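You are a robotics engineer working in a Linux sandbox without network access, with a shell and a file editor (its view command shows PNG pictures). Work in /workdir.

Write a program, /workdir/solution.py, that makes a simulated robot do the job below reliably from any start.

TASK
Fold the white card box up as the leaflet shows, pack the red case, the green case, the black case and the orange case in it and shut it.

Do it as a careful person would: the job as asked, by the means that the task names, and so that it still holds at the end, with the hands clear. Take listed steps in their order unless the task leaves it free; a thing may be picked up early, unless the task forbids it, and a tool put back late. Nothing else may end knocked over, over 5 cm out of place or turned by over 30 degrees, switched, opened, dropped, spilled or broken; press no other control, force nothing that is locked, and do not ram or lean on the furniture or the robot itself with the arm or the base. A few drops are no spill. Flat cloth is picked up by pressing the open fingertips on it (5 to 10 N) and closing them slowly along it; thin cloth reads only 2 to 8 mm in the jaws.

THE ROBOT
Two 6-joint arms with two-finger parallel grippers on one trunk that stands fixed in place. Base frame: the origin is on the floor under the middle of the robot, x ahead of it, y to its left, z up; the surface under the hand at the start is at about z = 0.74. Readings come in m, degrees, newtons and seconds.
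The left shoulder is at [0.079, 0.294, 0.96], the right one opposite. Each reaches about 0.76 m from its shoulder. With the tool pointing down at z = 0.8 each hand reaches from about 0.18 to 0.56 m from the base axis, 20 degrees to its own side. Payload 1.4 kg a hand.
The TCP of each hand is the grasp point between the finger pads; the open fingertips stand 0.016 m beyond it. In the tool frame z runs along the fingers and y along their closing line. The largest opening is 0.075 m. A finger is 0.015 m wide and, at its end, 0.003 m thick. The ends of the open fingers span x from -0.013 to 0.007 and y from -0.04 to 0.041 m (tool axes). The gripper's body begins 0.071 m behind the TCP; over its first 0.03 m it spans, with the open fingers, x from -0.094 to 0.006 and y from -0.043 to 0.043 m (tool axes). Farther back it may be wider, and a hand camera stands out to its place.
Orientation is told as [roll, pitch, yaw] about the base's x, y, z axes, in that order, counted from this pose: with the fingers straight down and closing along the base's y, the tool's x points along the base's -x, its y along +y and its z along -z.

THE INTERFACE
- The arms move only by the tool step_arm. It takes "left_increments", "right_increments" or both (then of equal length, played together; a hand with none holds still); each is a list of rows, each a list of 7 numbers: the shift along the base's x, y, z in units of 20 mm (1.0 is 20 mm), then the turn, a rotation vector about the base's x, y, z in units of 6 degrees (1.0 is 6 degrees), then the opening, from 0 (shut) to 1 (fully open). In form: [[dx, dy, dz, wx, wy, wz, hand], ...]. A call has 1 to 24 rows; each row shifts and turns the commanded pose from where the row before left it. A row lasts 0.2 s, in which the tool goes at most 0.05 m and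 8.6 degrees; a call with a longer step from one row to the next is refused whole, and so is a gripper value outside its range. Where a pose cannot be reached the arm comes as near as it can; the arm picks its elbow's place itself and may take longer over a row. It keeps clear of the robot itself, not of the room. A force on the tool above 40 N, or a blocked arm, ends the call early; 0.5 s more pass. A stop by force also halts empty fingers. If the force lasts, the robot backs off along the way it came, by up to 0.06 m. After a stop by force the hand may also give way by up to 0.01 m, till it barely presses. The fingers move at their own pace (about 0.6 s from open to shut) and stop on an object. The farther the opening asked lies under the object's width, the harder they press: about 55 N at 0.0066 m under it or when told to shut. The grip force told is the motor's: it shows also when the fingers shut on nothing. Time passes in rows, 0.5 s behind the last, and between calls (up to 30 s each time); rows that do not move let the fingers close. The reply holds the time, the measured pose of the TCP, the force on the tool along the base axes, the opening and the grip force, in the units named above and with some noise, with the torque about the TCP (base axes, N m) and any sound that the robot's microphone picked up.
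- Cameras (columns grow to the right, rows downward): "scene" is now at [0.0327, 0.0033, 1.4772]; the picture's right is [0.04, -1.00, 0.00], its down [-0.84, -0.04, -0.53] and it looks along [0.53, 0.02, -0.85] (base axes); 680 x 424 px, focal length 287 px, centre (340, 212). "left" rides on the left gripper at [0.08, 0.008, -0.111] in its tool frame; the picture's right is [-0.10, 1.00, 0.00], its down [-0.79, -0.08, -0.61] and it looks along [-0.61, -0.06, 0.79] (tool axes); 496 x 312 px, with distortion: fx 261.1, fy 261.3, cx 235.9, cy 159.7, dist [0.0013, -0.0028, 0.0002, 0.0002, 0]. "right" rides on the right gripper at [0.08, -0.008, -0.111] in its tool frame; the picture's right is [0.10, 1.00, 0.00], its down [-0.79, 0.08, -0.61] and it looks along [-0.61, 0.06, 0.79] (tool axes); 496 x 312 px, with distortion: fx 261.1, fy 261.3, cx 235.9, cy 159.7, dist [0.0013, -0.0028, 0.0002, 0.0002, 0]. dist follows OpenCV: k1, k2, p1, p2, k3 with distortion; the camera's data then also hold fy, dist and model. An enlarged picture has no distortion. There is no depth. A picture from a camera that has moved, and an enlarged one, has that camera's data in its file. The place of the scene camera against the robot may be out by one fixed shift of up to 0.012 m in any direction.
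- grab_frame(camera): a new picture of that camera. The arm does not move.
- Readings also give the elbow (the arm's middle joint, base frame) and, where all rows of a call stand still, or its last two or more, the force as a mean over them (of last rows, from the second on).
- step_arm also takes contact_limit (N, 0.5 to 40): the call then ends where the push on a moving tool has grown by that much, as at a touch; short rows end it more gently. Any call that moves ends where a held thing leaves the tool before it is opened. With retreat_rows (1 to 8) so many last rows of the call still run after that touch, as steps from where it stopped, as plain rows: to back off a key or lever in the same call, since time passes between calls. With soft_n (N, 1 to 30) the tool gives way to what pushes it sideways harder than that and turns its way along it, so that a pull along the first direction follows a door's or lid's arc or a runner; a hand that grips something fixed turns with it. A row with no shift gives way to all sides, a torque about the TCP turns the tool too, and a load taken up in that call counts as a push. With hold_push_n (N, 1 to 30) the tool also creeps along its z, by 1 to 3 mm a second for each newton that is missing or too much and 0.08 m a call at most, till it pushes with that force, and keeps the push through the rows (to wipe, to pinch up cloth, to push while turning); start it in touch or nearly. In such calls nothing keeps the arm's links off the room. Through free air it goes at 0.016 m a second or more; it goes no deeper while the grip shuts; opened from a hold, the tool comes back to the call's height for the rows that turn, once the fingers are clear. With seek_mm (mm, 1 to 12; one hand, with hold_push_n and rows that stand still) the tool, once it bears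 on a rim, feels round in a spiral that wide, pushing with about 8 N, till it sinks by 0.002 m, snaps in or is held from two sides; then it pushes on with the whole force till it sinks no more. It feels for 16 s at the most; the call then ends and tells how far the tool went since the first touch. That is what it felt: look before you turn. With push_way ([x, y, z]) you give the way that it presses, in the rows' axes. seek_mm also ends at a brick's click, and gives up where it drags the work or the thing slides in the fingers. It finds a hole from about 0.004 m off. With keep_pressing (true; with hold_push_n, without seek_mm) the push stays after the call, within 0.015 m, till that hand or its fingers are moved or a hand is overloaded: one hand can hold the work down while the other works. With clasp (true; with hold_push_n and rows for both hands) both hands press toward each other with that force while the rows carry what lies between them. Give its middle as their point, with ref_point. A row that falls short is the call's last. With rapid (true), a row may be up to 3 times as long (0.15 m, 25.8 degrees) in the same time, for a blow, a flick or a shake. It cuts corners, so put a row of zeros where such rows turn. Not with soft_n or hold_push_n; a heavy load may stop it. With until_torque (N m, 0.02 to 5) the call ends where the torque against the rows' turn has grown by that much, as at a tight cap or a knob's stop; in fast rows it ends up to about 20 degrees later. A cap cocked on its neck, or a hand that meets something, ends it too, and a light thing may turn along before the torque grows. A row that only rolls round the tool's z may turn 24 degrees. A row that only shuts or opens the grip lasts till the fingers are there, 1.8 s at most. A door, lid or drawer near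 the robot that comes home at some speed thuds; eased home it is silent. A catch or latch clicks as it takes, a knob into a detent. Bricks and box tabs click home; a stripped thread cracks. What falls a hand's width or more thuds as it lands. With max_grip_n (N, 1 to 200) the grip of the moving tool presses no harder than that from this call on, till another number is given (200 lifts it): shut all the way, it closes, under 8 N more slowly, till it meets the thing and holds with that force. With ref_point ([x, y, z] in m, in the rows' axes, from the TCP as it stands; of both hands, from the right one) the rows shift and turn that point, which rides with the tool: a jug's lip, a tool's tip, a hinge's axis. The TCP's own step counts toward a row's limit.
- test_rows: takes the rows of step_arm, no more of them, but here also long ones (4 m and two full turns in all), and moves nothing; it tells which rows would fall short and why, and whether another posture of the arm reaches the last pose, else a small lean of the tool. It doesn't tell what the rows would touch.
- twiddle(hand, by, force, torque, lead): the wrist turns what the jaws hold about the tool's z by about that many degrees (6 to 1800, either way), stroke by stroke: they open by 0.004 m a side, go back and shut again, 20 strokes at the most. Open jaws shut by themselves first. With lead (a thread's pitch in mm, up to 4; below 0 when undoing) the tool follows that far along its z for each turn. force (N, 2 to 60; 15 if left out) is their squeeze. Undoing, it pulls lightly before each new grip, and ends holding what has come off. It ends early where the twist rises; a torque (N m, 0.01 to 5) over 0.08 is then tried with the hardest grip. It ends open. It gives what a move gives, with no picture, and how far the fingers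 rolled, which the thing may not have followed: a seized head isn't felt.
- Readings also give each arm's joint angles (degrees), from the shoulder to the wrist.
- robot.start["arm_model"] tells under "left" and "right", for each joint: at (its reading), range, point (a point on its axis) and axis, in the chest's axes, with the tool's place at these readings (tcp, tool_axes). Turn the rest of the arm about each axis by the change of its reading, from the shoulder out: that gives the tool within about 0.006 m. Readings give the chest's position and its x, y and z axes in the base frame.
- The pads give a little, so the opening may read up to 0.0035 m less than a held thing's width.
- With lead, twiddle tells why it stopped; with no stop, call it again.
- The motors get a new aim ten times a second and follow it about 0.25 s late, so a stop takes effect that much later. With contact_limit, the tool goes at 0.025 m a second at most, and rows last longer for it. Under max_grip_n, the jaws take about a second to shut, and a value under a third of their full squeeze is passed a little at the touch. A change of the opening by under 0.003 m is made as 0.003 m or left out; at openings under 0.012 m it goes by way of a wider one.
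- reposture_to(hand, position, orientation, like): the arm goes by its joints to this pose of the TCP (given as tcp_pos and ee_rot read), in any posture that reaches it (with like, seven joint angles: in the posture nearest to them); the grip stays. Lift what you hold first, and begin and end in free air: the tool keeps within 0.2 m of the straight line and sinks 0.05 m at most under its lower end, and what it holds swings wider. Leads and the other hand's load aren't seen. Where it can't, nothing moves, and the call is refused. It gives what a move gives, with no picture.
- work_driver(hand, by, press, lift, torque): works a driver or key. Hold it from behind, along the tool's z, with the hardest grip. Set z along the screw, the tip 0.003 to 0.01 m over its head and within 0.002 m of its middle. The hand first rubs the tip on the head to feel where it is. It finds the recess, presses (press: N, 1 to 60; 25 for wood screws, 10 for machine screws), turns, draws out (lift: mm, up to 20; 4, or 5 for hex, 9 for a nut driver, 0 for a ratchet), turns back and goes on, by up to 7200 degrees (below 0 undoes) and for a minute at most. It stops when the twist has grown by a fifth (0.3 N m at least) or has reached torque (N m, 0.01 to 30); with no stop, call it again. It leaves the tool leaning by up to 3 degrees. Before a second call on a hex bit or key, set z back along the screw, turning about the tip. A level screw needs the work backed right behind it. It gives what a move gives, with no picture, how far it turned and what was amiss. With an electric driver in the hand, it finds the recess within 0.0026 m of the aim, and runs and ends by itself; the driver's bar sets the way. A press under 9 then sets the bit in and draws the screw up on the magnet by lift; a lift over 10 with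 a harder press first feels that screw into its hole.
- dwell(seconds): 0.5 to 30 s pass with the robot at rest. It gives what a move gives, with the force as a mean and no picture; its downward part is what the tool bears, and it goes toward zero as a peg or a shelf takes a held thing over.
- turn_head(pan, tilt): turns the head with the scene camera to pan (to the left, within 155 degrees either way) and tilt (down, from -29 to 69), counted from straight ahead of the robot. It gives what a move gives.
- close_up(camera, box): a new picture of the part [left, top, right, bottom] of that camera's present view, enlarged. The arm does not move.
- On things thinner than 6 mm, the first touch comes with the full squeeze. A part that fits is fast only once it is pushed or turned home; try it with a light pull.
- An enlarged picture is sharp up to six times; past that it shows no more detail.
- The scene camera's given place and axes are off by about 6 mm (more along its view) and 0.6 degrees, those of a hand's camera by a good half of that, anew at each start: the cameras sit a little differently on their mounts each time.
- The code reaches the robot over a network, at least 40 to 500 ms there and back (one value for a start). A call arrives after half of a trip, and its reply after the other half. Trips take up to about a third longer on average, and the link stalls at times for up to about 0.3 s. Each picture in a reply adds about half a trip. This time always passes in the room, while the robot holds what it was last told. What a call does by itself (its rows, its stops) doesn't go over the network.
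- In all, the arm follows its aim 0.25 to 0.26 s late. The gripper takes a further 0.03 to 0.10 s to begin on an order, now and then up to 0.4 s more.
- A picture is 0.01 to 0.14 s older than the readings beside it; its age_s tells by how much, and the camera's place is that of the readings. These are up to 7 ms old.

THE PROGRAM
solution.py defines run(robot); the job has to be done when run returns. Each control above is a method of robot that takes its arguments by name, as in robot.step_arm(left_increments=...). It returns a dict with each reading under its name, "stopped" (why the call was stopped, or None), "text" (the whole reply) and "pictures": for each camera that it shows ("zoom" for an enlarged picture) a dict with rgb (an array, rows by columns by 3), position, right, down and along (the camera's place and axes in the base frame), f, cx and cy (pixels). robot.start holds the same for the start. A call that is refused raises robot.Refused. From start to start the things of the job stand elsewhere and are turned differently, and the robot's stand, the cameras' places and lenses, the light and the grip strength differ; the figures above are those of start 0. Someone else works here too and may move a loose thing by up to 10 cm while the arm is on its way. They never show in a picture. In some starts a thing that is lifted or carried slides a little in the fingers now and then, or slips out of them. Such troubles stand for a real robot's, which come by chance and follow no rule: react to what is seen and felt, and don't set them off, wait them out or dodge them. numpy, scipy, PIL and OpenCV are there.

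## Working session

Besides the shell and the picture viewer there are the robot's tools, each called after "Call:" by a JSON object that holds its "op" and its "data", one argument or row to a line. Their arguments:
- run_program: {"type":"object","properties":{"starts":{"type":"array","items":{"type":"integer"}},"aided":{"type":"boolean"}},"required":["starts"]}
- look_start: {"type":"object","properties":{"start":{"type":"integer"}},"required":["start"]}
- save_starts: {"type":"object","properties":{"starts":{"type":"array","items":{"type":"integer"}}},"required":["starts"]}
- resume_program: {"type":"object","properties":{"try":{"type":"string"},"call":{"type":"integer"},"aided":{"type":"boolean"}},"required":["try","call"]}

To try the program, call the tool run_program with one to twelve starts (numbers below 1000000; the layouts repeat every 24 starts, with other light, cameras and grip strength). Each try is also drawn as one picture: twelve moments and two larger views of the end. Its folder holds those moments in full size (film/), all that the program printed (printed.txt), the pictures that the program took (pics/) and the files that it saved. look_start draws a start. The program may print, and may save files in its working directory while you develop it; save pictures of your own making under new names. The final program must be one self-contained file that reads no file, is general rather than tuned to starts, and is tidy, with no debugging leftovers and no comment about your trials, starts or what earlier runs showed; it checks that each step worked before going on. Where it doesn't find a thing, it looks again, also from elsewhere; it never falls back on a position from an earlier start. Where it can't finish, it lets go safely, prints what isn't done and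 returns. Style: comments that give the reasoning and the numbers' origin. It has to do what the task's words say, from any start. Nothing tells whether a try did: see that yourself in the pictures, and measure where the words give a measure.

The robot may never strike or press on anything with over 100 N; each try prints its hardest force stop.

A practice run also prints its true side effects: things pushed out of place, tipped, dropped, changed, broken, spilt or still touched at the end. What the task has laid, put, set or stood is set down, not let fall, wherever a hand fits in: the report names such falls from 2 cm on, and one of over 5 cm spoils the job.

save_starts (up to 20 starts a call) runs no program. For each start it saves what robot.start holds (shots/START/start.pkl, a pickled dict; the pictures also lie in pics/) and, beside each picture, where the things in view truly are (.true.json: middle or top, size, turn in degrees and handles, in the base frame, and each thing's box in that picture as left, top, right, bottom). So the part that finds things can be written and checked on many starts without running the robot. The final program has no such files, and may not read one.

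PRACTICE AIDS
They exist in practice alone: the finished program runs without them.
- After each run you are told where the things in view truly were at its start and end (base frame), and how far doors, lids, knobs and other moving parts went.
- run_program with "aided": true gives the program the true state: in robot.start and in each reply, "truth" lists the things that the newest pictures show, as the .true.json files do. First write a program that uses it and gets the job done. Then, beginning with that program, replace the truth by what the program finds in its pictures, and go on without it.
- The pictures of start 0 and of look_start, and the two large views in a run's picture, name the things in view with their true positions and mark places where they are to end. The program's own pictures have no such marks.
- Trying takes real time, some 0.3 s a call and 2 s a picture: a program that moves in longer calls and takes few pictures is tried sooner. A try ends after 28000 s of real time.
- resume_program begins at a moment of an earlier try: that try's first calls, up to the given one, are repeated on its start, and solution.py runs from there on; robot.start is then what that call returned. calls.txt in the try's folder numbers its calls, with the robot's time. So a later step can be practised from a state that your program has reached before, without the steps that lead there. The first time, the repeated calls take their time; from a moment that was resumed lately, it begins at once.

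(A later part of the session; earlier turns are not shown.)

```bash
cd /workdir && cat src/c_see.py src/d_cal.py src/e_model.py
```

```text
# ---------------------------------------------------------------- the box
# Box frame: origin on the table under the middle of the floor, x toward the lid, y to the left,
# z up. The outline is the left half of the flat blank in mm, measured on an enlarged picture.

HALF = np.array([
    (-151.5, 0), (-151.5, 30.2), (-154.6, 32), (-154.6, 63), (-151.5, 65.5), (-151.5, 80.8), (-111.5, 84),
    (-104.7, 84), (-104.7, 87), (-58.5, 87), (-58.5, 90), (-113, 90), (-113, 117.8), (-93.3, 127.5),
    (-58.5, 127.5), (-58.5, 129.5), (58.5, 129.5), (58.5, 127.5), (89, 127.5), (108.8, 117.6), (108.8, 90),
    (58.5, 90), (58.5, 86.5), (104.7, 86.5), (104.7, 82.5), (111.5, 82.5), (112.3, 88.7), (116.5, 95.2),
    (125, 103), (135.5, 109.8), (149, 116.6), (197, 116.6), (210.3, 82.5), (216.5, 82.5), (216.5, 77.3),
    (251.3, 65), (251.3, 0)]) / 1000
OUTLINE = np.vstack([HALF, (HALF * [1, -1])[-2:0:-1]])
CARD = 0.003      # height of the flat card's upper face


def rim_points(polygon, step=0.004, shortest=0.008, trim=0.003):
    """Points along a polygon's sides, and the outward normals there."""
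    x, y = polygon.T
    sense = np.sign(np.sum(x * np.roll(y, -1) - y * np.roll(x, -1)))
    points, normals = [], []
    for a, b in zip(polygon, np.roll(polygon, -1, 0)):
        length = np.linalg.norm(b - a)
        if length >= shortest:
            t = (b - a) / length
            for s in np.linspace(trim, length - trim, int((length - 2 * trim) / step) + 1):
                points.append(a + t * s)
                normals.append(sense * np.array([t[1], -t[0]]))
    return np.array(points), np.array(normals)


def blank_rim():
    """The blank's rim against the table, without the narrow slits beside the ears."""
    p, n = rim_points(OUTLINE)
    keep = ~((abs(abs(p[:, 1]) - 0.088) < 0.004) & (abs(n[:, 1]) > 0.9) & (p[:, 0] < 0.11))
    return np.c_[p, np.full(len(p), CARD)][keep], np.c_[n, np.zeros(len(n))][keep]


class Frame:
    """A place and turn on the table."""

    def __init__(self, x, y, yaw):
        self.x, self.y, self.yaw = x, y, wrap(yaw)
        self.origin, self.R = np.array([x, y, TABLE]), rot_z(yaw)

    def __call__(self, *point):
        return self.origin + np.asarray(point[0] if len(point) == 1 else point, float) @ self.R.T

    def local(self, point):
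        return (np.asarray(point) - self.origin) @ self.R

    def __repr__(self):
        return f"({self.x:.4f}, {self.y:.4f}, {deg(self.yaw):.1f} deg)"


# ---------------------------------------------------------------- pictures

class View:
    """A picture and the camera that took it."""

    def __init__(self, picture):
        self.rgb = picture["rgb"]
        self.smooth = cv2.GaussianBlur(self.rgb.astype(np.float32), (0, 0), 0.7)
        self.place = np.array(picture["position"], float)
        u, _, v = np.linalg.svd(np.array([picture["right"], picture["down"], picture["along"]]).T)
        self.axes = u @ v
        self.f = np.array([picture["f"], picture.get("fy", picture["f"])])
        self.centre = np.array([picture["cx"], picture["cy"]])
        self.dist = picture.get("dist")

    def pixel(self, points, place=None, axes=None):
        d = (np.asarray(points) - (self.place if place is None else place)) @ (self.axes if axes is None else axes)
        depth = np.maximum(d[..., 2], 1e-3)
        x, y = d[..., 0] / depth, d[..., 1] / depth
        if self.dist is not None:
            k1, k2, p1, p2, k3 = self.dist
            r = np.minimum(x * x + y * y, 2.0)
            g = 1 + r * (k1 + r * (k2 + r * k3))
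            x, y = x * g + 2 * p1 * x * y + p2 * (r + 2 * x * x), y * g + p1 * (r + 2 * y * y) + 2 * p2 * x * y
        return np.stack([x, y], -1) * self.f + self.centre

    def inside(self, uv, border=4):
        return ((uv > border) & (uv < np.array(self.rgb.shape[1::-1]) - border)).all(-1)

    def colour(self, uv):
        uv = (uv - 0.5).astype(np.float32)
        return cv2.remap(self.smooth, uv[..., 0], uv[..., 1], cv2.INTER_LINEAR)

    def top_view(self, x, y, z):
        """The picture laid on a level grid; what lies outside it is black."""
        X, Y = np.meshgrid(x, y, indexing="ij")
        return self.colour(self.pixel(np.stack([X, Y, np.full_like(X, z)], -1)))

    def rim(self, points, normals, reach):
        """Seek the step from card to table across each rim point: found?, pixel, pixel normal."""
        uv = self.pixel(points)
        along = self.pixel(points + 0.001 * np.cross(normals, [0, 0, 1.0])) - uv
        n = along[:, ::-1] * [1, -1]
        n /= np.linalg.norm(n, axis=1)[:, None] + 1e-9
        n *= np.sign((n * (self.pixel(points + 0.001 * normals) - uv)).sum(1))[:, None]
        t = np.arange(-reach - 3, reach + 3.01, 0.5)
        profile = self.colour(uv[:, None] + n[:, None] * t[None, :, None])
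        drop = np.zeros(profile.shape[:2])
        drop[:, 2:-2] = profile[:, :-4, 0] - profile[:, 4:, 0]
        valid = drop * (blueness(np.roll(profile, -6, 1)) > 0.12)
        valid[:, :6] = valid[:, -6:] = 0
        k, i = np.clip(valid.argmax(1), 1, len(t) - 2), np.arange(len(uv))
        a, b, c = drop[i, k - 1], drop[i, k], drop[i, k + 1]
        peak = t[k] + 0.5 * np.clip(0.5 * (a - c) / np.minimum(a - 2 * b + c, -1e-6), -1, 1)
        return self.inside(uv) & (valid[i, k] > 12), uv + n * peak[:, None], n


def blueness(rgb):
    """About 0.35 on the blue table and near 0 on card, arms and walls."""
    return (rgb[..., 2] - rgb[..., 0]) / (rgb[..., 2] + rgb[..., 0] + 10)


def find_blank(view):
    """Slide and turn the outline over a top view: card inside it, table around it."""
    cell = 0.004
    x, y = np.arange(-0.05, 1.0, cell), np.arange(-0.65, 0.65, cell)
    top = view.top_view(x, y, TABLE + CARD)
    table = blueness(top) > 0.17
    card = ~table & (top[..., 0] > 2.0 * np.median(top[table][:, 0]))
    seen = card.astype(np.float32) - table
    half, best = 68, (-1, None)
    for yaw in rad(np.arange(0, 360, 3)):
        shape = np.zeros((2 * half + 1,) * 2, np.uint8)
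        corners = (OUTLINE - [0.05, 0]) @ rot_z(yaw)[:2, :2].T / cell + half
        cv2.fillPoly(shape, [np.round(corners[:, ::-1] * 16).astype(np.int32)], 1, shift=4)
        ring = cv2.dilate(shape, np.ones((7, 7), np.uint8)) - shape
        band = shape - cv2.erode(shape, np.ones((7, 7), np.uint8))
        pattern = (0.2 * shape / shape.sum() + 0.4 * band / band.sum() - 0.4 * ring / ring.sum()).astype(np.float32)
        _, score, _, (j, i) = cv2.minMaxLoc(cv2.matchTemplate(seen, pattern, cv2.TM_CCORR))
        if score > best[0]:
            best = (score, Frame(x[i + half] - 0.05 * np.cos(yaw), y[j + half] - 0.05 * np.sin(yaw), yaw))
    return best


def fit_camera(view, frame, reaches):
    """Move the view's camera till the blank's rim fits; gives the number of points that agree."""
    points, normals = blank_rim()
    points, normals = frame(points), normals @ frame.R.T
    for reach in reaches:
        found, uv, n = view.rim(points, normals, reach)
        if found.sum() < 30:
            return 0

        def misses(x):
            seen = view.pixel(points[found], view.place + x[:3], turn(x[3:]) @ view.axes)
            return np.r_[((seen - uv[found]) * n[found]).sum(1), x[:3] / 0.02, x[3:] / 0.1]

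        fit = least_squares(misses, np.zeros(6), loss="cauchy", f_scale=max(0.4, reach / 6), x_scale=0.01)
        view.place, view.axes = view.place + fit.x[:3], turn(fit.x[3:]) @ view.axes
    view.spread = np.linalg.inv(fit.jac.T @ fit.jac) * 0.4 ** 2
    return int((abs(fit.fun[:-6]) < 0.7).sum())


def finger_apex(view, guess):
    """The outermost point of a dark fingertip that stands before the white card."""
    scale = view.f[0] / 261
    x0, y0 = np.maximum(guess - 26 * scale, 0).astype(int)
    x1, y1 = (guess + 26 * scale).astype(int)
    grey = cv2.resize(view.smooth[y0:y1, x0:x1].mean(2), None, fx=4, fy=4, interpolation=cv2.INTER_CUBIC)
    dark, light = np.percentile(grey, [3, 70])
    parts, _ = ndi.label(grey < (dark + light) / 2)
    rows, columns = np.nonzero(parts == np.bincount(parts[-1], minlength=2)[1:].argmax() + 1)
    if len(rows) == 0 or light < 1.6 * dark:
        return None
    return np.array([x0 + (columns[rows < rows.min() + 6 * scale].mean() + 0.5) / 4, y0 + rows.min() / 4])


# ---------------------------------------------------------------- finding one's place

APEX = np.array([[0.006, 0.0385, -0.0005], [0.006, -0.0385, -0.0005]])   # open fingertips in a hand picture
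PARK = {h: (np.array([0.27, 0.40 * SIDE[h], 0.93]), DOWN) for h in HANDS}


class Eyes(Body):
    """The body with its cameras, and the calibration of both on the flat blank."""

    def __init__(self, robot):
        super().__init__(robot)
        self.mount = {}
        for h in HANDS:
            view, (p, R) = View(robot.start["pictures"][h]), self.arm[h].told
            self.mount[h] = ((view.place - p) @ R, R.T @ view.axes)
        self.scene_error = np.zeros(6)
        self.overview = self.corrected(View(robot.start["pictures"]["scene"]), "scene")

    def corrected(self, view, camera):
        if camera == "scene":
            view.place = view.place + self.scene_error[:3]
            view.axes = turn(self.scene_error[3:]) @ view.axes
        else:
            p, R = self.arm[camera].pose()
            view.place, view.axes = p + R @ self.mount[camera][0], R @ self.mount[camera][1]
        return view

    def look(self, camera, box=None):
        if box is None:
            picture = self.robot.grab_frame(camera=camera)["pictures"][camera]
        else:
            picture = self.robot.close_up(camera=camera, box=[int(b) for b in box])["pictures"]["zoom"]
        view = self.corrected(View(picture), camera)
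        if camera == "scene" and box is None:
            self.overview = view
        return view

    def look_at(self, points, border=6):
        """An enlarged scene picture that holds these points."""
        uv = self.overview.pixel(np.atleast_2d(points))
        size = np.array(self.overview.rgb.shape[1::-1])
        middle, half = (uv.min(0) + uv.max(0)) / 2, (uv.max(0) - uv.min(0)) / 2 + border
        half = size * min(max((half / size).max(), 1 / 12), 0.5)
        middle = np.clip(middle, half, size - half)
        return self.look("scene", np.r_[middle - half, middle + half])

    def park(self, hands=HANDS):
        self.travel({h: Way(*PARK[h]) for h in hands})

    def calibrate(self):
        """Joint offsets, camera mounts and the blank's place, from views of the flat blank."""
        score, frame = find_blank(self.look("scene"))
        print('blank', score, frame)
        scene = self.look_at(frame(np.c_[OUTLINE, np.zeros(len(OUTLINE))]), 10)
        told = (scene.place, scene.axes)
        print('scene', fit_camera(scene, frame, (14, 8, 4, 3)))
        shots, tips = [], {}
        for h in HANDS:
            s = SIDE[h]
            middle = frame(0.03, 0, 0)
            for i, (yaw, pitch, roll, height) in enumerate([(-30, -10, 0, .10), (0, -5, 22, .12), (20, -22, -10, .11), (-45, -25, -15, .13), (-85, -10, 0, .11), (-70, -5, 25, .13), (-40, 12, 0, .12)]):
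                R = from_angles(s * roll, pitch, s * yaw)
                sight = R @ self.mount[h][1] @ unit([0, -0.2, 1])
                eye = middle + sight * (height + 0.12) / sight[2]
                p = eye - R @ self.mount[h][0]
                toward = unit([0.06 - p[0], 0.3 * s - p[1], 0])
                while spare(h, p, R) < 8 and np.linalg.norm(p[:2] - middle[:2]) < 0.2:
                    p = p + 0.01 * toward
                if spare(h, p, R) < 8:
                    continue
                self.travel({h: Way(p, R, GAP)})
                view = self.look(h)
                count = fit_camera(view, frame, (30, 15, 8, 4, 3))
                print(h, i, count, p, self.arm[h].miss() * 1000)
                if count > 60:
                    shots.append((h, self.arm[h].q, self.arm[h].way.copy(), frame.local(view.place), frame.R.T @ view.axes, view.spread))
                if h not in tips:
                    view = self.look(h, (140, 100, 340, 225))
                    p, R = self.arm[h].pose()
                    found = [finger_apex(view, uv) for uv in view.pixel(p + APEX @ R.T)]
                    if all(uv is not None for uv in found):
                        tips[h] = (np.array(found) - view.centre) / view.f
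            self.park([h])
        self.raw = (shots, tips, dict(self.mount), frame)
        x = solve_calibration(shots, tips, self.mount, frame)
        for h, part in zip(HANDS, x[:24].reshape(2, 12)):
            self.arm[h].offset = part[:6]
            self.mount[h] = (self.mount[h][0] + part[6:9], turn(part[9:]) @ self.mount[h][1])
            self.arm[h].goal = Way(*self.arm[h].pose(), self.arm[h].goal.gap)
        self.box = Frame(*x[24:27])
        place, axes = self.box(frame.local(scene.place)), self.box.R @ frame.R.T @ scene.axes
        self.scene_error = np.r_[place - told[0], turn_vector(axes @ told[1].T)]
        print('box', self.box, 'scene', self.scene_error[:3] * 1000, deg(self.scene_error[3:]))


def solve_calibration(shots, tips, mounts, frame):
    def misses(x, raw=False):
        box, out, plain = Frame(*x[24:27]), [], []
        parts = dict(zip(HANDS, x[:24].reshape(2, 12)))
        eye = {h: (mounts[h][0] + parts[h][6:9], turn(parts[h][9:]) @ mounts[h][1]) for h in HANDS}
        for (h, q, way, place, axes, _), weight in zip(shots, weights):
            p, R = forward(h, q + parts[h][:6] + sag(h, q))
            miss = np.r_[p + R @ eye[h][0] - box(place), turn_vector(R @ eye[h][1] @ (box.R @ axes).T)]
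            out.append(weight @ miss)
            plain.append(np.r_[miss[:3] * 1000, deg(miss[3:])])
        for h, seen in tips.items():
            d = (APEX - eye[h][0]) @ eye[h][1]
            out.append((d[:, :2] / d[:, 2:] - seen).ravel() / 0.002)
        if raw:
            return np.array(plain), out[len(shots):]
        prior = np.r_[np.full(6, 0.03), np.full(3, 0.004), np.full(3, 0.007)]
        return np.r_[np.concatenate(out), x[:24] / np.r_[prior, prior]]

    weights = []
    for h, q, _, place, _, spread in shots:
        points, axes, _, _ = chain(h, q)
        play = np.c_[np.cross(axes, frame(place) - points), axes].T * rad([0.15, 0.08, 0.08, 0.1, 0.1, 0.1])
        weights.append(np.linalg.cholesky(np.linalg.inv(spread + play @ play.T + np.diag([3e-4] * 3 + [1e-3] * 3) ** 2)).T)
    fit = least_squares(misses, np.r_[np.zeros(24), frame.x, frame.y, frame.yaw], loss="soft_l1", f_scale=2, x_scale=0.01)
    plain, tip = misses(fit.x, True)
    print('cal rms', plain.std(0), tip)
    for part in fit.x[:24].reshape(2, 12):
        print('  ', deg(part[:6]), part[6:9] * 1000, deg(part[9:]))
    return fit.x


# ---------------------------------------------------------------- the box's panels
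# Each panel: parent, middle of its crease, the way it extends from there, and its outline when
# flat (mm). The creases lie in the middle of the card's thickness.

def mirrored(half):
    return half + [(u, -v) for u, v in half[::-1]]


def box_panels():
    panels = {
        "floor": (None, (0, 0), (1, 0), mirrored([(-61.5, 86.5), (61.5, 86.5)])),
        "front wall": ("floor", (-61.5, 0), (-1, 0), mirrored([(-104.5, 87), (-61.5, 87)])),
        "wall top": ("front wall", (-104.5, 0), (-1, 0), mirrored([(-111.5, 84), (-104.5, 84)])),
        "inner wall": ("wall top", (-111.5, 0), (-1, 0), mirrored([(-151.5, 80.8), (-111.5, 84)])),
        "back wall": ("floor", (61.5, 0), (1, 0), mirrored([(61.5, 86.5), (104.5, 86.5)])),
        "lid": ("back wall", (104.5, 0), (1, 0), mirrored([(104.5, 82.5), (216.5, 82.5)])),
        "flap": ("lid", (216.5, 0), (1, 0), mirrored([(216.5, 77.3), (251.3, 65)]))}
    for name, s in SIDE.items():
        for part, (parent, crease, out, outline) in {
            "side": ("floor", (0, 86.5), (0, 1), [(-58.5, 86.5), (-58.5, 129.5), (58.5, 129.5), (58.5, 86.5)]),
            "front ear": (name + " side", (-58.5, 108.7), (-1, 0),
                          [(-58.5, 90), (-113, 90), (-113, 117.8), (-93.3, 127.5), (-58.5, 127.5)]),
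            "back ear": (name + " side", (58.5, 108.7), (1, 0),
                         [(58.5, 127.5), (89, 127.5), (108.8, 117.6), (108.8, 90), (58.5, 90)]),
            "wing": ("lid", (173, 82.5), (0, 1), [(111.5, 82.5), (116.5, 95.2), (125, 103), (135.5, 109.8),
                                                  (149, 116.6), (197, 116.6), (210.3, 82.5)])}.items():
            flip = np.array([1, s])
            panels[f"{name} {part}"] = (parent, crease * flip, out * flip, outline * flip)
    return {name: (parent, np.r_[crease, 1.5] / 1000, np.r_[out, 0.0], np.c_[outline, np.full(len(outline), 1.5)] / 1000)
            for name, (parent, crease, out, outline) in panels.items()}


PANELS = box_panels()


def family(name):
    """A panel and all that hang on it."""
    return [name] + [n for child in PANELS if PANELS[child][0] == name for n in family(child)]


def folding(name, angles):
    """Turn and shift that take a panel from the flat blank to its place at these crease angles."""
    parent, crease, out, _ = PANELS[name]
    if parent is None:
        return np.eye(3), np.zeros(3)
    R, t = folding(parent, angles)
    bend = turn(np.cross(out, [0, 0, 1.0]) * rad(angles.get(name, 0)))
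    return R @ bend, R @ (crease - bend @ crease) + t


def folded(name, points, angles):
    R, t = folding(name, angles)
    return points @ R.T + t


def standing_edges(angles, leave=()):
    """Points along the panels' edges that stand clear of the table, in the box frame."""
    points = np.vstack([folded(name, np.c_[(p := rim_points(outline[:, :2], 0.008, 0.004, 0)[0]), np.full(len(p), CARD / 2)], angles)
                        for name, (_, _, _, outline) in PANELS.items() if name not in leave])
    return points[points[:, 2] > 0.006]
```

```bash
cd /workdir && cat src/f_plan.py src/g_fold.py src/h_ears.py
```

```text
# ---------------------------------------------------------------- keeping clear

def balls(hand, way):
    """Balls (centres, radii) that cover the arm at a waypoint, apart from the fingers' ends."""
    q = inverse(hand, way.p, way.R)
    joints = chain(hand, q)[0]
    g = way.gap * 500
    on_tool = np.array([(-45, 0, -112, 50), (-45, 0, -150, 38), (80, 0, -127, 24), (35, 0, -125, 14)] + [
        ball for s in (1, -1) for ball in
        [(-10, s * (g + 3), -25, 16), (-22, s * (g + 8), -55, 28), (-40, s * (g + 8), -95, 32)]]) / 1000
    links = [joints[a] + t * (joints[a + 1] - joints[a]) for a, ts in ((1, (0.6,)), (2, (0, .2, .4, .6, .8)), (3, (0, .5, 1)))
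             for t in ts]
    return np.vstack([way.p + on_tool[:, :3] @ way.R.T, links]), np.r_[on_tool[:, 3], np.full(len(links), 0.04)]


def apart(a, b):
    return (np.linalg.norm(a[0][:, None] - b[0], axis=2) - a[1][:, None] - b[1]).min()


def finger_room(way, points):
    """About how far the nearest of these points is from the hand."""
    if len(points) == 0:
        return 1.0
    x, y, z = ((points - way.p) @ way.R).T
    y, back = abs(y) - way.gap / 2, -z
    thickness = np.interp(back, [0, 0.028, 0.08], [0.002, 0.007, 0.025])
    finger = np.max([z, x - 0.007, (-0.005 - back - x) * 0.7, -0.09 - x, y - thickness, -y], axis=0)
    body = np.max([0.085 - back, x - 0.01, -0.096 - x, y - 0.04], axis=0)
    camera = np.linalg.norm(np.c_[x - 0.08, y + way.gap / 2, z + 0.127], axis=1) - 0.026
    return min(finger.min(), body.min(), camera.min())


def room(hand, way, points=()):
    """The least margin (m) to joint limits, the robot's own plate, the table and these points."""
    joints = spare(hand, way.p, way.R) - 2
    if joints < 0:
        return -1.0
    centres, radii = balls(hand, way)
    plate = np.hypot(np.maximum(centres[:, 0] - 0.155, 0), np.maximum(centres[:, 2] - 0.895, 0)) - radii
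    table = (centres[:, 2] - radii)[:4] - TABLE - 0.025
    return min(joints * 0.002, plate.min(), table.min(), finger_room(way, points))


def tool_at(point, R, gap=0.0, finger=0, push=(0, 0, 0)):
    """The waypoint that puts the lowest corner of a fingertip (0: of both, shut) at a point."""
    corner = np.array([-0.006 * np.clip(R[2, 0] / 0.1, -1, 1), finger * gap / 2, 0])
    return Way(point - R @ corner, R, gap, push)


def other(hand):
    return HANDS[hand == "left"]


class Hands(Eyes):
    """Moves from place to place, and the hold on the box."""

    angles = {}

    def obstacles(self, leave=()):
        return self.box(standing_edges(self.angles, leave))

    def safe_height(self):
        return max(TABLE + 0.06, self.obstacles()[:, 2].max(initial=0) + 0.035)

    def swing(self, hand, a, b):
        """Waypoints from a to b with the joints turning evenly."""
        qa, qb = inverse(hand, a.p, a.R), inverse(hand, b.p, b.R)
        count = int(deg(abs(qb - qa).max()) / 4) + 1
        ways = []
        for t in np.arange(1, count + 1) / count:
            p, R = forward(hand, qa + t * (qb - qa))
            p[2] = max(p[2], a.p[2] + t * (b.p[2] - a.p[2]))
            ways.append(Way(p, R, a.gap + t * (b.gap - a.gap)))
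        return ways

    def raised(self, hand, way):
        """The same pose, higher than the box; drawn in toward the shoulder if the arm is too short."""
        p = np.r_[way.p[:2], max(way.p[2], self.safe_height())]
        for _ in range(20):
            if spare(hand, p, way.R) > 1:
                break
            p = p + 0.005 * unit([0.06 - p[0], 0.3 * SIDE[hand] - p[1], 0])
        return Way(p, way.R, way.gap)

    def fly(self, hand, way):
        """Up, across and down to a waypoint, clear of the box and the other arm."""
        first, last = self.raised(hand, self.arm[hand].goal), self.raised(hand, way)
        there = balls(other(hand), self.arm[other(hand)].goal)
        aside = [self.raised(hand, Way(w.p + [0, 0.05 * SIDE[hand], 0], w.R, w.gap)) for w in (first, last)]
        ends = min(apart(balls(hand, w), there) for w in (first, last))
        best = (-np.inf, None)
        for stops in ([], aside, [Way(*PARK[hand], way.gap)]):
            if all(spare(hand, w.p, w.R) > 0 for w in stops):
                route = [w for a, b in zip([first] + stops, stops + [last]) for w in self.swing(hand, a, b)]
                margin = min(min(apart(balls(hand, w), there) - min(0.03, ends), room(hand, w)) for w in route[:-1] or route)
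                best = max(best, (margin, route), key=lambda option: option[0])
                if margin > -0.002:
                    break
        self.travel({hand: [first] + best[1] + [Way(way.p, way.R, way.gap)]})

    def park(self, hands=HANDS):
        """Both hands out of the head camera's way."""
        paths = {}
        for h in hands:
            first = self.raised(h, self.arm[h].goal)
            if np.linalg.norm(first.p - PARK[h][0]) > 0.01:
                paths[h] = [first] + self.swing(h, first, Way(*PARK[h], first.gap))
        if paths:
            self.travel(paths)

    def plan_hold(self, hand, spots, work):
        """The pose for pressing on one of these spots that keeps farthest from the other hand's work."""
        points = self.obstacles()
        busy = [np.concatenate(part) for part in zip(*[balls(other(hand), w) for w in work])]
        best = (-1, None)
        for rank, spot in enumerate(spots):
            for yaw in range(-120, 121, 30):
                for roll in (-35, -20, 0, 20, 35):
                    for pitch in (-25, -12, 0, 15):
                        way = tool_at(self.box(*spot, CARD), from_angles(roll, pitch, yaw))
                        margin = min(room(hand, way, points), 0.015)
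                        if margin > max(best[0] - 0.003, -0.02):
                            gap = apart(balls(hand, way), busy)
                            score = min(margin, gap) + 0.05 * min(gap, 0.05) - 2e-5 * np.hypot(roll, pitch) - 0.001 * rank
                            best = max(best, (score, way), key=lambda pair: pair[0])
        return best

    def hold(self, hand, way, force):
        """Press the box on the table with the shut fingers."""
        self.fly(hand, Way(way.p + [0, 0, 0.012], way.R, 0.0))
        self.move({hand: [way, Way(push=(0, 0, -force))]}, step=0.005)

    def let_go(self, hand):
        self.move({hand: [Way(), Way(self.arm[hand].goal.p + [0, 0, 0.01])]})


# ---------------------------------------------------------------- folding a panel up from the table

class Crease:
    """Waypoints for one finger's inner face at a crease, in the upright plane across it."""

    def __init__(self, box, name, hand, flip, lean, along=0.0):
        _, middle, out, outline = PANELS[name]
        self.name, self.hand, self.flip, self.lean, self.along = name, hand, flip, lean, along
        self.length = max(((PANELS[n][3] - middle) @ out).max() for n in family(name))
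        self.lift = 1.2 * np.ptp(outline @ np.cross([0, 0, 1], out)) / self.length
        self.table = 0.0
        self.put(box)

    def put(self, box):
        _, middle, out, _ = PANELS[self.name]
        self.site = Frame(*box(middle)[:2], box.yaw + np.arctan2(out[1], out[0]))

    def at(self, r, z, push=(0, 0), tilt=9, gap=0.045):
        R = rot_y(rad(tilt)) @ rot_x(rad(-self.flip * self.lean)) @ from_angles(0, 0, -90 * self.flip)
        return tool_at(self.site(r, self.along, z + self.table), self.site.R @ R, gap, self.flip, self.site.R @ [push[0], 0, push[1]])

    def finger(self, arm):
        """Where the working fingertip is: outward from the crease, and above the table."""
        p, R = arm.pose()
        r, _, z = self.site.local(2 * p - tool_at(p, R, arm.goal.gap, self.flip).p)
        return r, z - self.table

    def edge(self, angle, depth=0.0, press=None):
        """The fingertip depth below the panel's edge, pressing toward the crease and lifting by friction."""
        c, s = np.cos(rad(angle)), np.sin(rad(angle))
        lift = self.lift * min(1, 0.5 + angle / 20) * (1 - angle / 500)
        push = (0, 0) if press is None else (-press * c - lift * s, -press * s + lift * c)
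        return self.at(self.length * c + CARD / 2 * s - 0.1 * depth, self.length * s - depth, push)

    def over(self, angle, effort=1.0):
        """The fingertip on the outer face of a panel that is past the upright, at a fixed height."""
        z = 0.58 * self.length
        r = (z - CARD / 2) / np.tan(rad(angle)) + CARD / 2 / np.sin(rad(angle))
        return self.at(r, z, (-1.25 * effort * self.lift, 0))

    def pinch(self, angle, press=0.0, lift=0.0, slack=0.0, span=0.066):
        """One fingertip presses on the panel before the crease, the other is at the edge, slack short of it."""
        inner = np.array([self.length - span, CARD])
        outer = self.length * np.array([np.cos(rad(angle)), np.sin(rad(angle))]) + [slack, 0]
        line = outer - inner
        way = self.at(*outer, (0, -press), -deg(np.arctan2(line[1], line[0])), np.linalg.norm(line))
        way.twist = self.site.R @ [0, -(press / 2 + lift) * line[0], 0]
        return way

    def outline(self, top):
        ways = [self.at(self.length + 0.012, 0), self.edge(40), self.edge(min(top, 90), 0.012)]
        if top < 50:
            return ways[:2]
        if self.name == "front wall":
            return ways + [self.at(0.046, 0.01, tilt=-17), self.at(0.013, 0.047, tilt=0), self.at(0.006, 0.025, tilt=0)]
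        return ways + [self.over(top)]


class Folder(Hands):
    def plan_fold(self, name, spots, top, alongs=(0.0,)):
        """Choose hand and poses for a fold, and the other hand's hold."""
        points, options = self.obstacles(family(name)), []
        for hand in HANDS:
            for flip in (1, -1):
                for lean in (0, 12, 24, -12, -24):
                    for along in alongs:
                        crease = Crease(self.box, name, hand, flip, lean, along)
                        margin = min(min(room(hand, w, points) for w in crease.outline(top)), 0.012)
                        if margin > 0:
                            options.append((margin - 1e-4 * abs(lean), crease))
        options.sort(key=lambda option: -option[0])
        best = (-1, None, None)
        for hand in HANDS:
            for score, crease in [o for o in options if o[1].hand == hand][:2]:
                margin, hold = self.plan_hold(other(hand), spots, crease.outline(top))
                if margin > 0:
                    best = max(best, (score + margin, crease, hold), key=lambda option: option[0])
        return best

    def reach_edge(self, crease, angle, depth):
        """Bring the fingertip to the edge of a panel that stands at this angle; a low one along the table."""
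        hand = crease.hand
        r, z = crease.length * np.cos(rad(angle)), crease.length * np.sin(rad(angle)) - depth
        self.fly(hand, crease.at(r + 0.012, z + 0.010))
        down = -2 if z < 0.003 else 0
        self.move({hand: [crease.at(r + 0.012, z), crease.at(r + 0.010, z, (0, down))]}, step=0.005)
        if down:
            crease.table += crease.finger(self.arm[hand])[1]
        self.move({hand: crease.at(r, z, (-1, down))}, step=0.004)

    def pry(self, crease):
        """Bend a flat panel far enough that a gap stays under its edge."""
        hand, arm, length = crease.hand, self.arm[crease.hand], crease.length
        press = min(2 + 2.7 * crease.lift, 15)
        self.reach_edge(crease, 0, 0)
        self.move({hand: crease.at(length, 0, (-press, -2))})
        print('  pry', press, crease.table * 1000, np.array(crease.finger(arm)) * 1000, arm.load() @ crease.site.R)
        for angle in range(12, 66, 6):
            self.move({hand: [crease.edge(angle - d, 0, press) for d in ((8, 4, 0) if angle == 12 else (0,))]})
            r, z = crease.finger(arm)
            print('     ', angle, np.array([r, z]) * 1000, round(deg(np.arcsin(min(1, z / length)))), arm.load() @ crease.site.R)
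            if np.hypot(r, z) < length - 0.01:
                self.move({hand: [crease.at(r, z + 0.005), crease.at(length + 0.012, z + 0.005)]})
                return
            if z > length * np.sin(rad(36 if crease.name == 'wall top' else 25)):
                break
        self.move({hand: [crease.edge(4, 0, 0.7 * press), crease.at(length + 0.010, 0.004)]}, step=0.004)

    def pinch_up(self, crease, press, grip, top):
        hand, arm = crease.hand, self.arm[crease.hand]
        def show(tag):
            p, R = arm.pose(); y = R[:, 1] * crease.flip * arm.gap / 2
            print('    ', tag, (crease.site.local(p + y)[::2] * 1000).round(1), (crease.site.local(p - y)[::2] * 1000).round(1), round(arm.gap * 1000, 1), self.reply[hand + '_grip_force'], arm.force, arm.load() @ crease.site.R)
        first = crease.pinch(0, slack=0.007)
        self.fly(hand, Way(first.p + [0, 0, 0.012], first.R, first.gap))
        self.move({hand: [first, crease.pinch(0, press, -4, 0.007)]}, step=0.004)
        show('down')
        def shut(way): way.gap = 0.0; return way
        arm.goal.gap = 0.0
        self.move({hand: shut(crease.pinch(0, press, -3))}, rest=4, max_grip_n=grip)
        show('shut')
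        try:
            for part in ((0, 10, 18), (top - 8, top)):
                self.move({hand: [shut(crease.pinch(a, press, crease.lift * max(0, 1 - a / 35))) for a in part]}, spin=3)
                show(part[-1]); self.peek(crease.name)
            self.move({hand: [shut(crease.pinch(10, press, 0))]}, spin=3)
        except Trouble as e: print(e)
        self.move({hand: Way(gap=GAP, push=(0, 0, -3))})
        self.move({hand: Way(arm.goal.p + [0, 0, 0.02])})

    def lift(self, crease, start, top=80):
        """Get under the raised edge and stand the panel up."""
        hand, length = crease.hand, crease.length
        depth = min(length * np.sin(rad(start)), 0.3 * length, 0.016)
        self.reach_edge(crease, start, depth)
        ways = [crease.edge(a, depth + d, crease.lift * np.interp(a, [10, 60], [1.8, 0.3]))
                for a, d in zip(np.linspace(start, top, 6), np.maximum(np.linspace(0, 0.012 - depth, 6), 0))]
        self.move({hand: ways[:3]}, step=0.004)
        self.trace(hand)
        self.move({hand: ways[3:]}, step=0.005)
        self.trace(hand)

    def overfold(self, crease, top):
        """Push a standing panel on to top degrees, and ease it back: let go at once, it loses some of its set."""
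        self.follow({crease.hand: [crease.over(a) for a in (100, 120, top)]}, 2.2 * crease.lift, step=0.005)
        self.peek(crease.name)
        self.move({crease.hand: [crease.over(top - 8, 0.6), crease.over(100, 0.3), crease.over(60, 0)]}, step=0.003)


# ---------------------------------------------------------------- the ears

class Gate:
    """The two fingers astride a side wall: the inner one sweeps the ear in, the outer one backs the wall."""

    # mm beyond the ear's crease and inward from the wall, opening, outward lean, push along and across
    SWEEP = [(40, -26, 20, 17, 0, 0), (40, 0, 20, 17, 0, 0.8), (33, 18, 24, 17, -0.6, 0.7), (20, 27, 55, 10, -1.2, 0),
             (2, 27, 60, 4, -1.4, -0.5), (-11, 26, 60, 3, -1.4, -0.6), (-12, 25, 28, 3, -1.4, 0), (-28, 25, 28, 3, -2.3, 0)]
    BACK = [(-12, 25, 28, 3, 0, 0), (-4, 28, 55, 3, 0, 0), (16, 28, 55, 3, 0, 0)]

    def __init__(self, name, hand, flip, pitch):
        self.name, self.hand, self.flip, self.pitch = name, hand, flip, pitch
        self.end, self.side = np.sign(PANELS[name][1][:2])

    def axes(self, beyond):
        """The tool's axes, and how far the finger's leading edge stands before its middle at the ear's top."""
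        pitch = self.pitch * np.interp(beyond, [15, 40], [1, 0.4 if self.pitch > 15 else 1])
        R = rot_y(rad(self.end * pitch)) @ from_angles(0, 0, 90 - 90 * self.flip)
        rim = np.array([[6, 0, 0], [6, 0, -17], [-6, 0, 0], [-23, 0, -17]]) @ R.T
        return R, (-self.end * rim[:, 0]).max()

    def ways(self, box, table):
        """Waypoints by the inner finger's leading edge, its tip 22 mm above the table."""
        out = []
        for beyond, inward, gap, lean, along, across in table:
            R, lead = self.axes(beyond)
            R = rot_x(rad(-self.side * lean)) @ R
            point = np.array([self.end * (58.5 + beyond + lead), self.side * (86.5 - inward), 22])
            middle = (point + gap / 2 * self.side * R[:, 1] * np.sign(R[1, 1])) / 1000
            out.append(Way(box(middle), box.R @ R, gap / 1000, box.R @ [self.end * along, -self.side * across, 0]))
        return out


class Ears(Folder):
    def plan_ear(self, name):
        points = self.obstacles(family(PANELS[name][0]))
        side = np.sign(PANELS[name][1][1])
        best = (-1, None, None)
        for hand in HANDS:
            options = []
            for flip in (1, -1):
                for pitch in (-20, -10, 0, 10, 20, 30):
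                    gate = Gate(name, hand, flip, pitch)
                    ways = gate.ways(self.box, [Gate.SWEEP[i] for i in (0, 2, 3, 4, 7)])
                    margin = min(min(room(hand, w, points) for w in ways), 0.006)
                    options.append((margin - 5e-4 * gate.axes(0)[1] - 5e-5 * abs(pitch), margin, gate, ways))
            score, margin, gate, ways = max(options, key=lambda option: option[0])
            if margin > 0:
                margin, hold = self.plan_hold(other(hand), [(0, -0.04 * side), (0, -0.02 * side)], ways)
                if margin > 0:
                    best = max(best, (score + margin, gate, hold), key=lambda option: option[0])
        return best

    def sweep_ear(self, gate):
        hand, ways = gate.hand, gate.ways(self.box, Gate.SWEEP)
        self.fly(hand, ways[0])
        for part in (ways[1:3], ways[3:5], ways[5:7], ways[7:]):
            self.move({hand: part}, step=0.006)
            self.trace(hand)
            self.peek(gate.name)
        self.move({hand: gate.ways(self.box, Gate.BACK)}, step=0.004)
```

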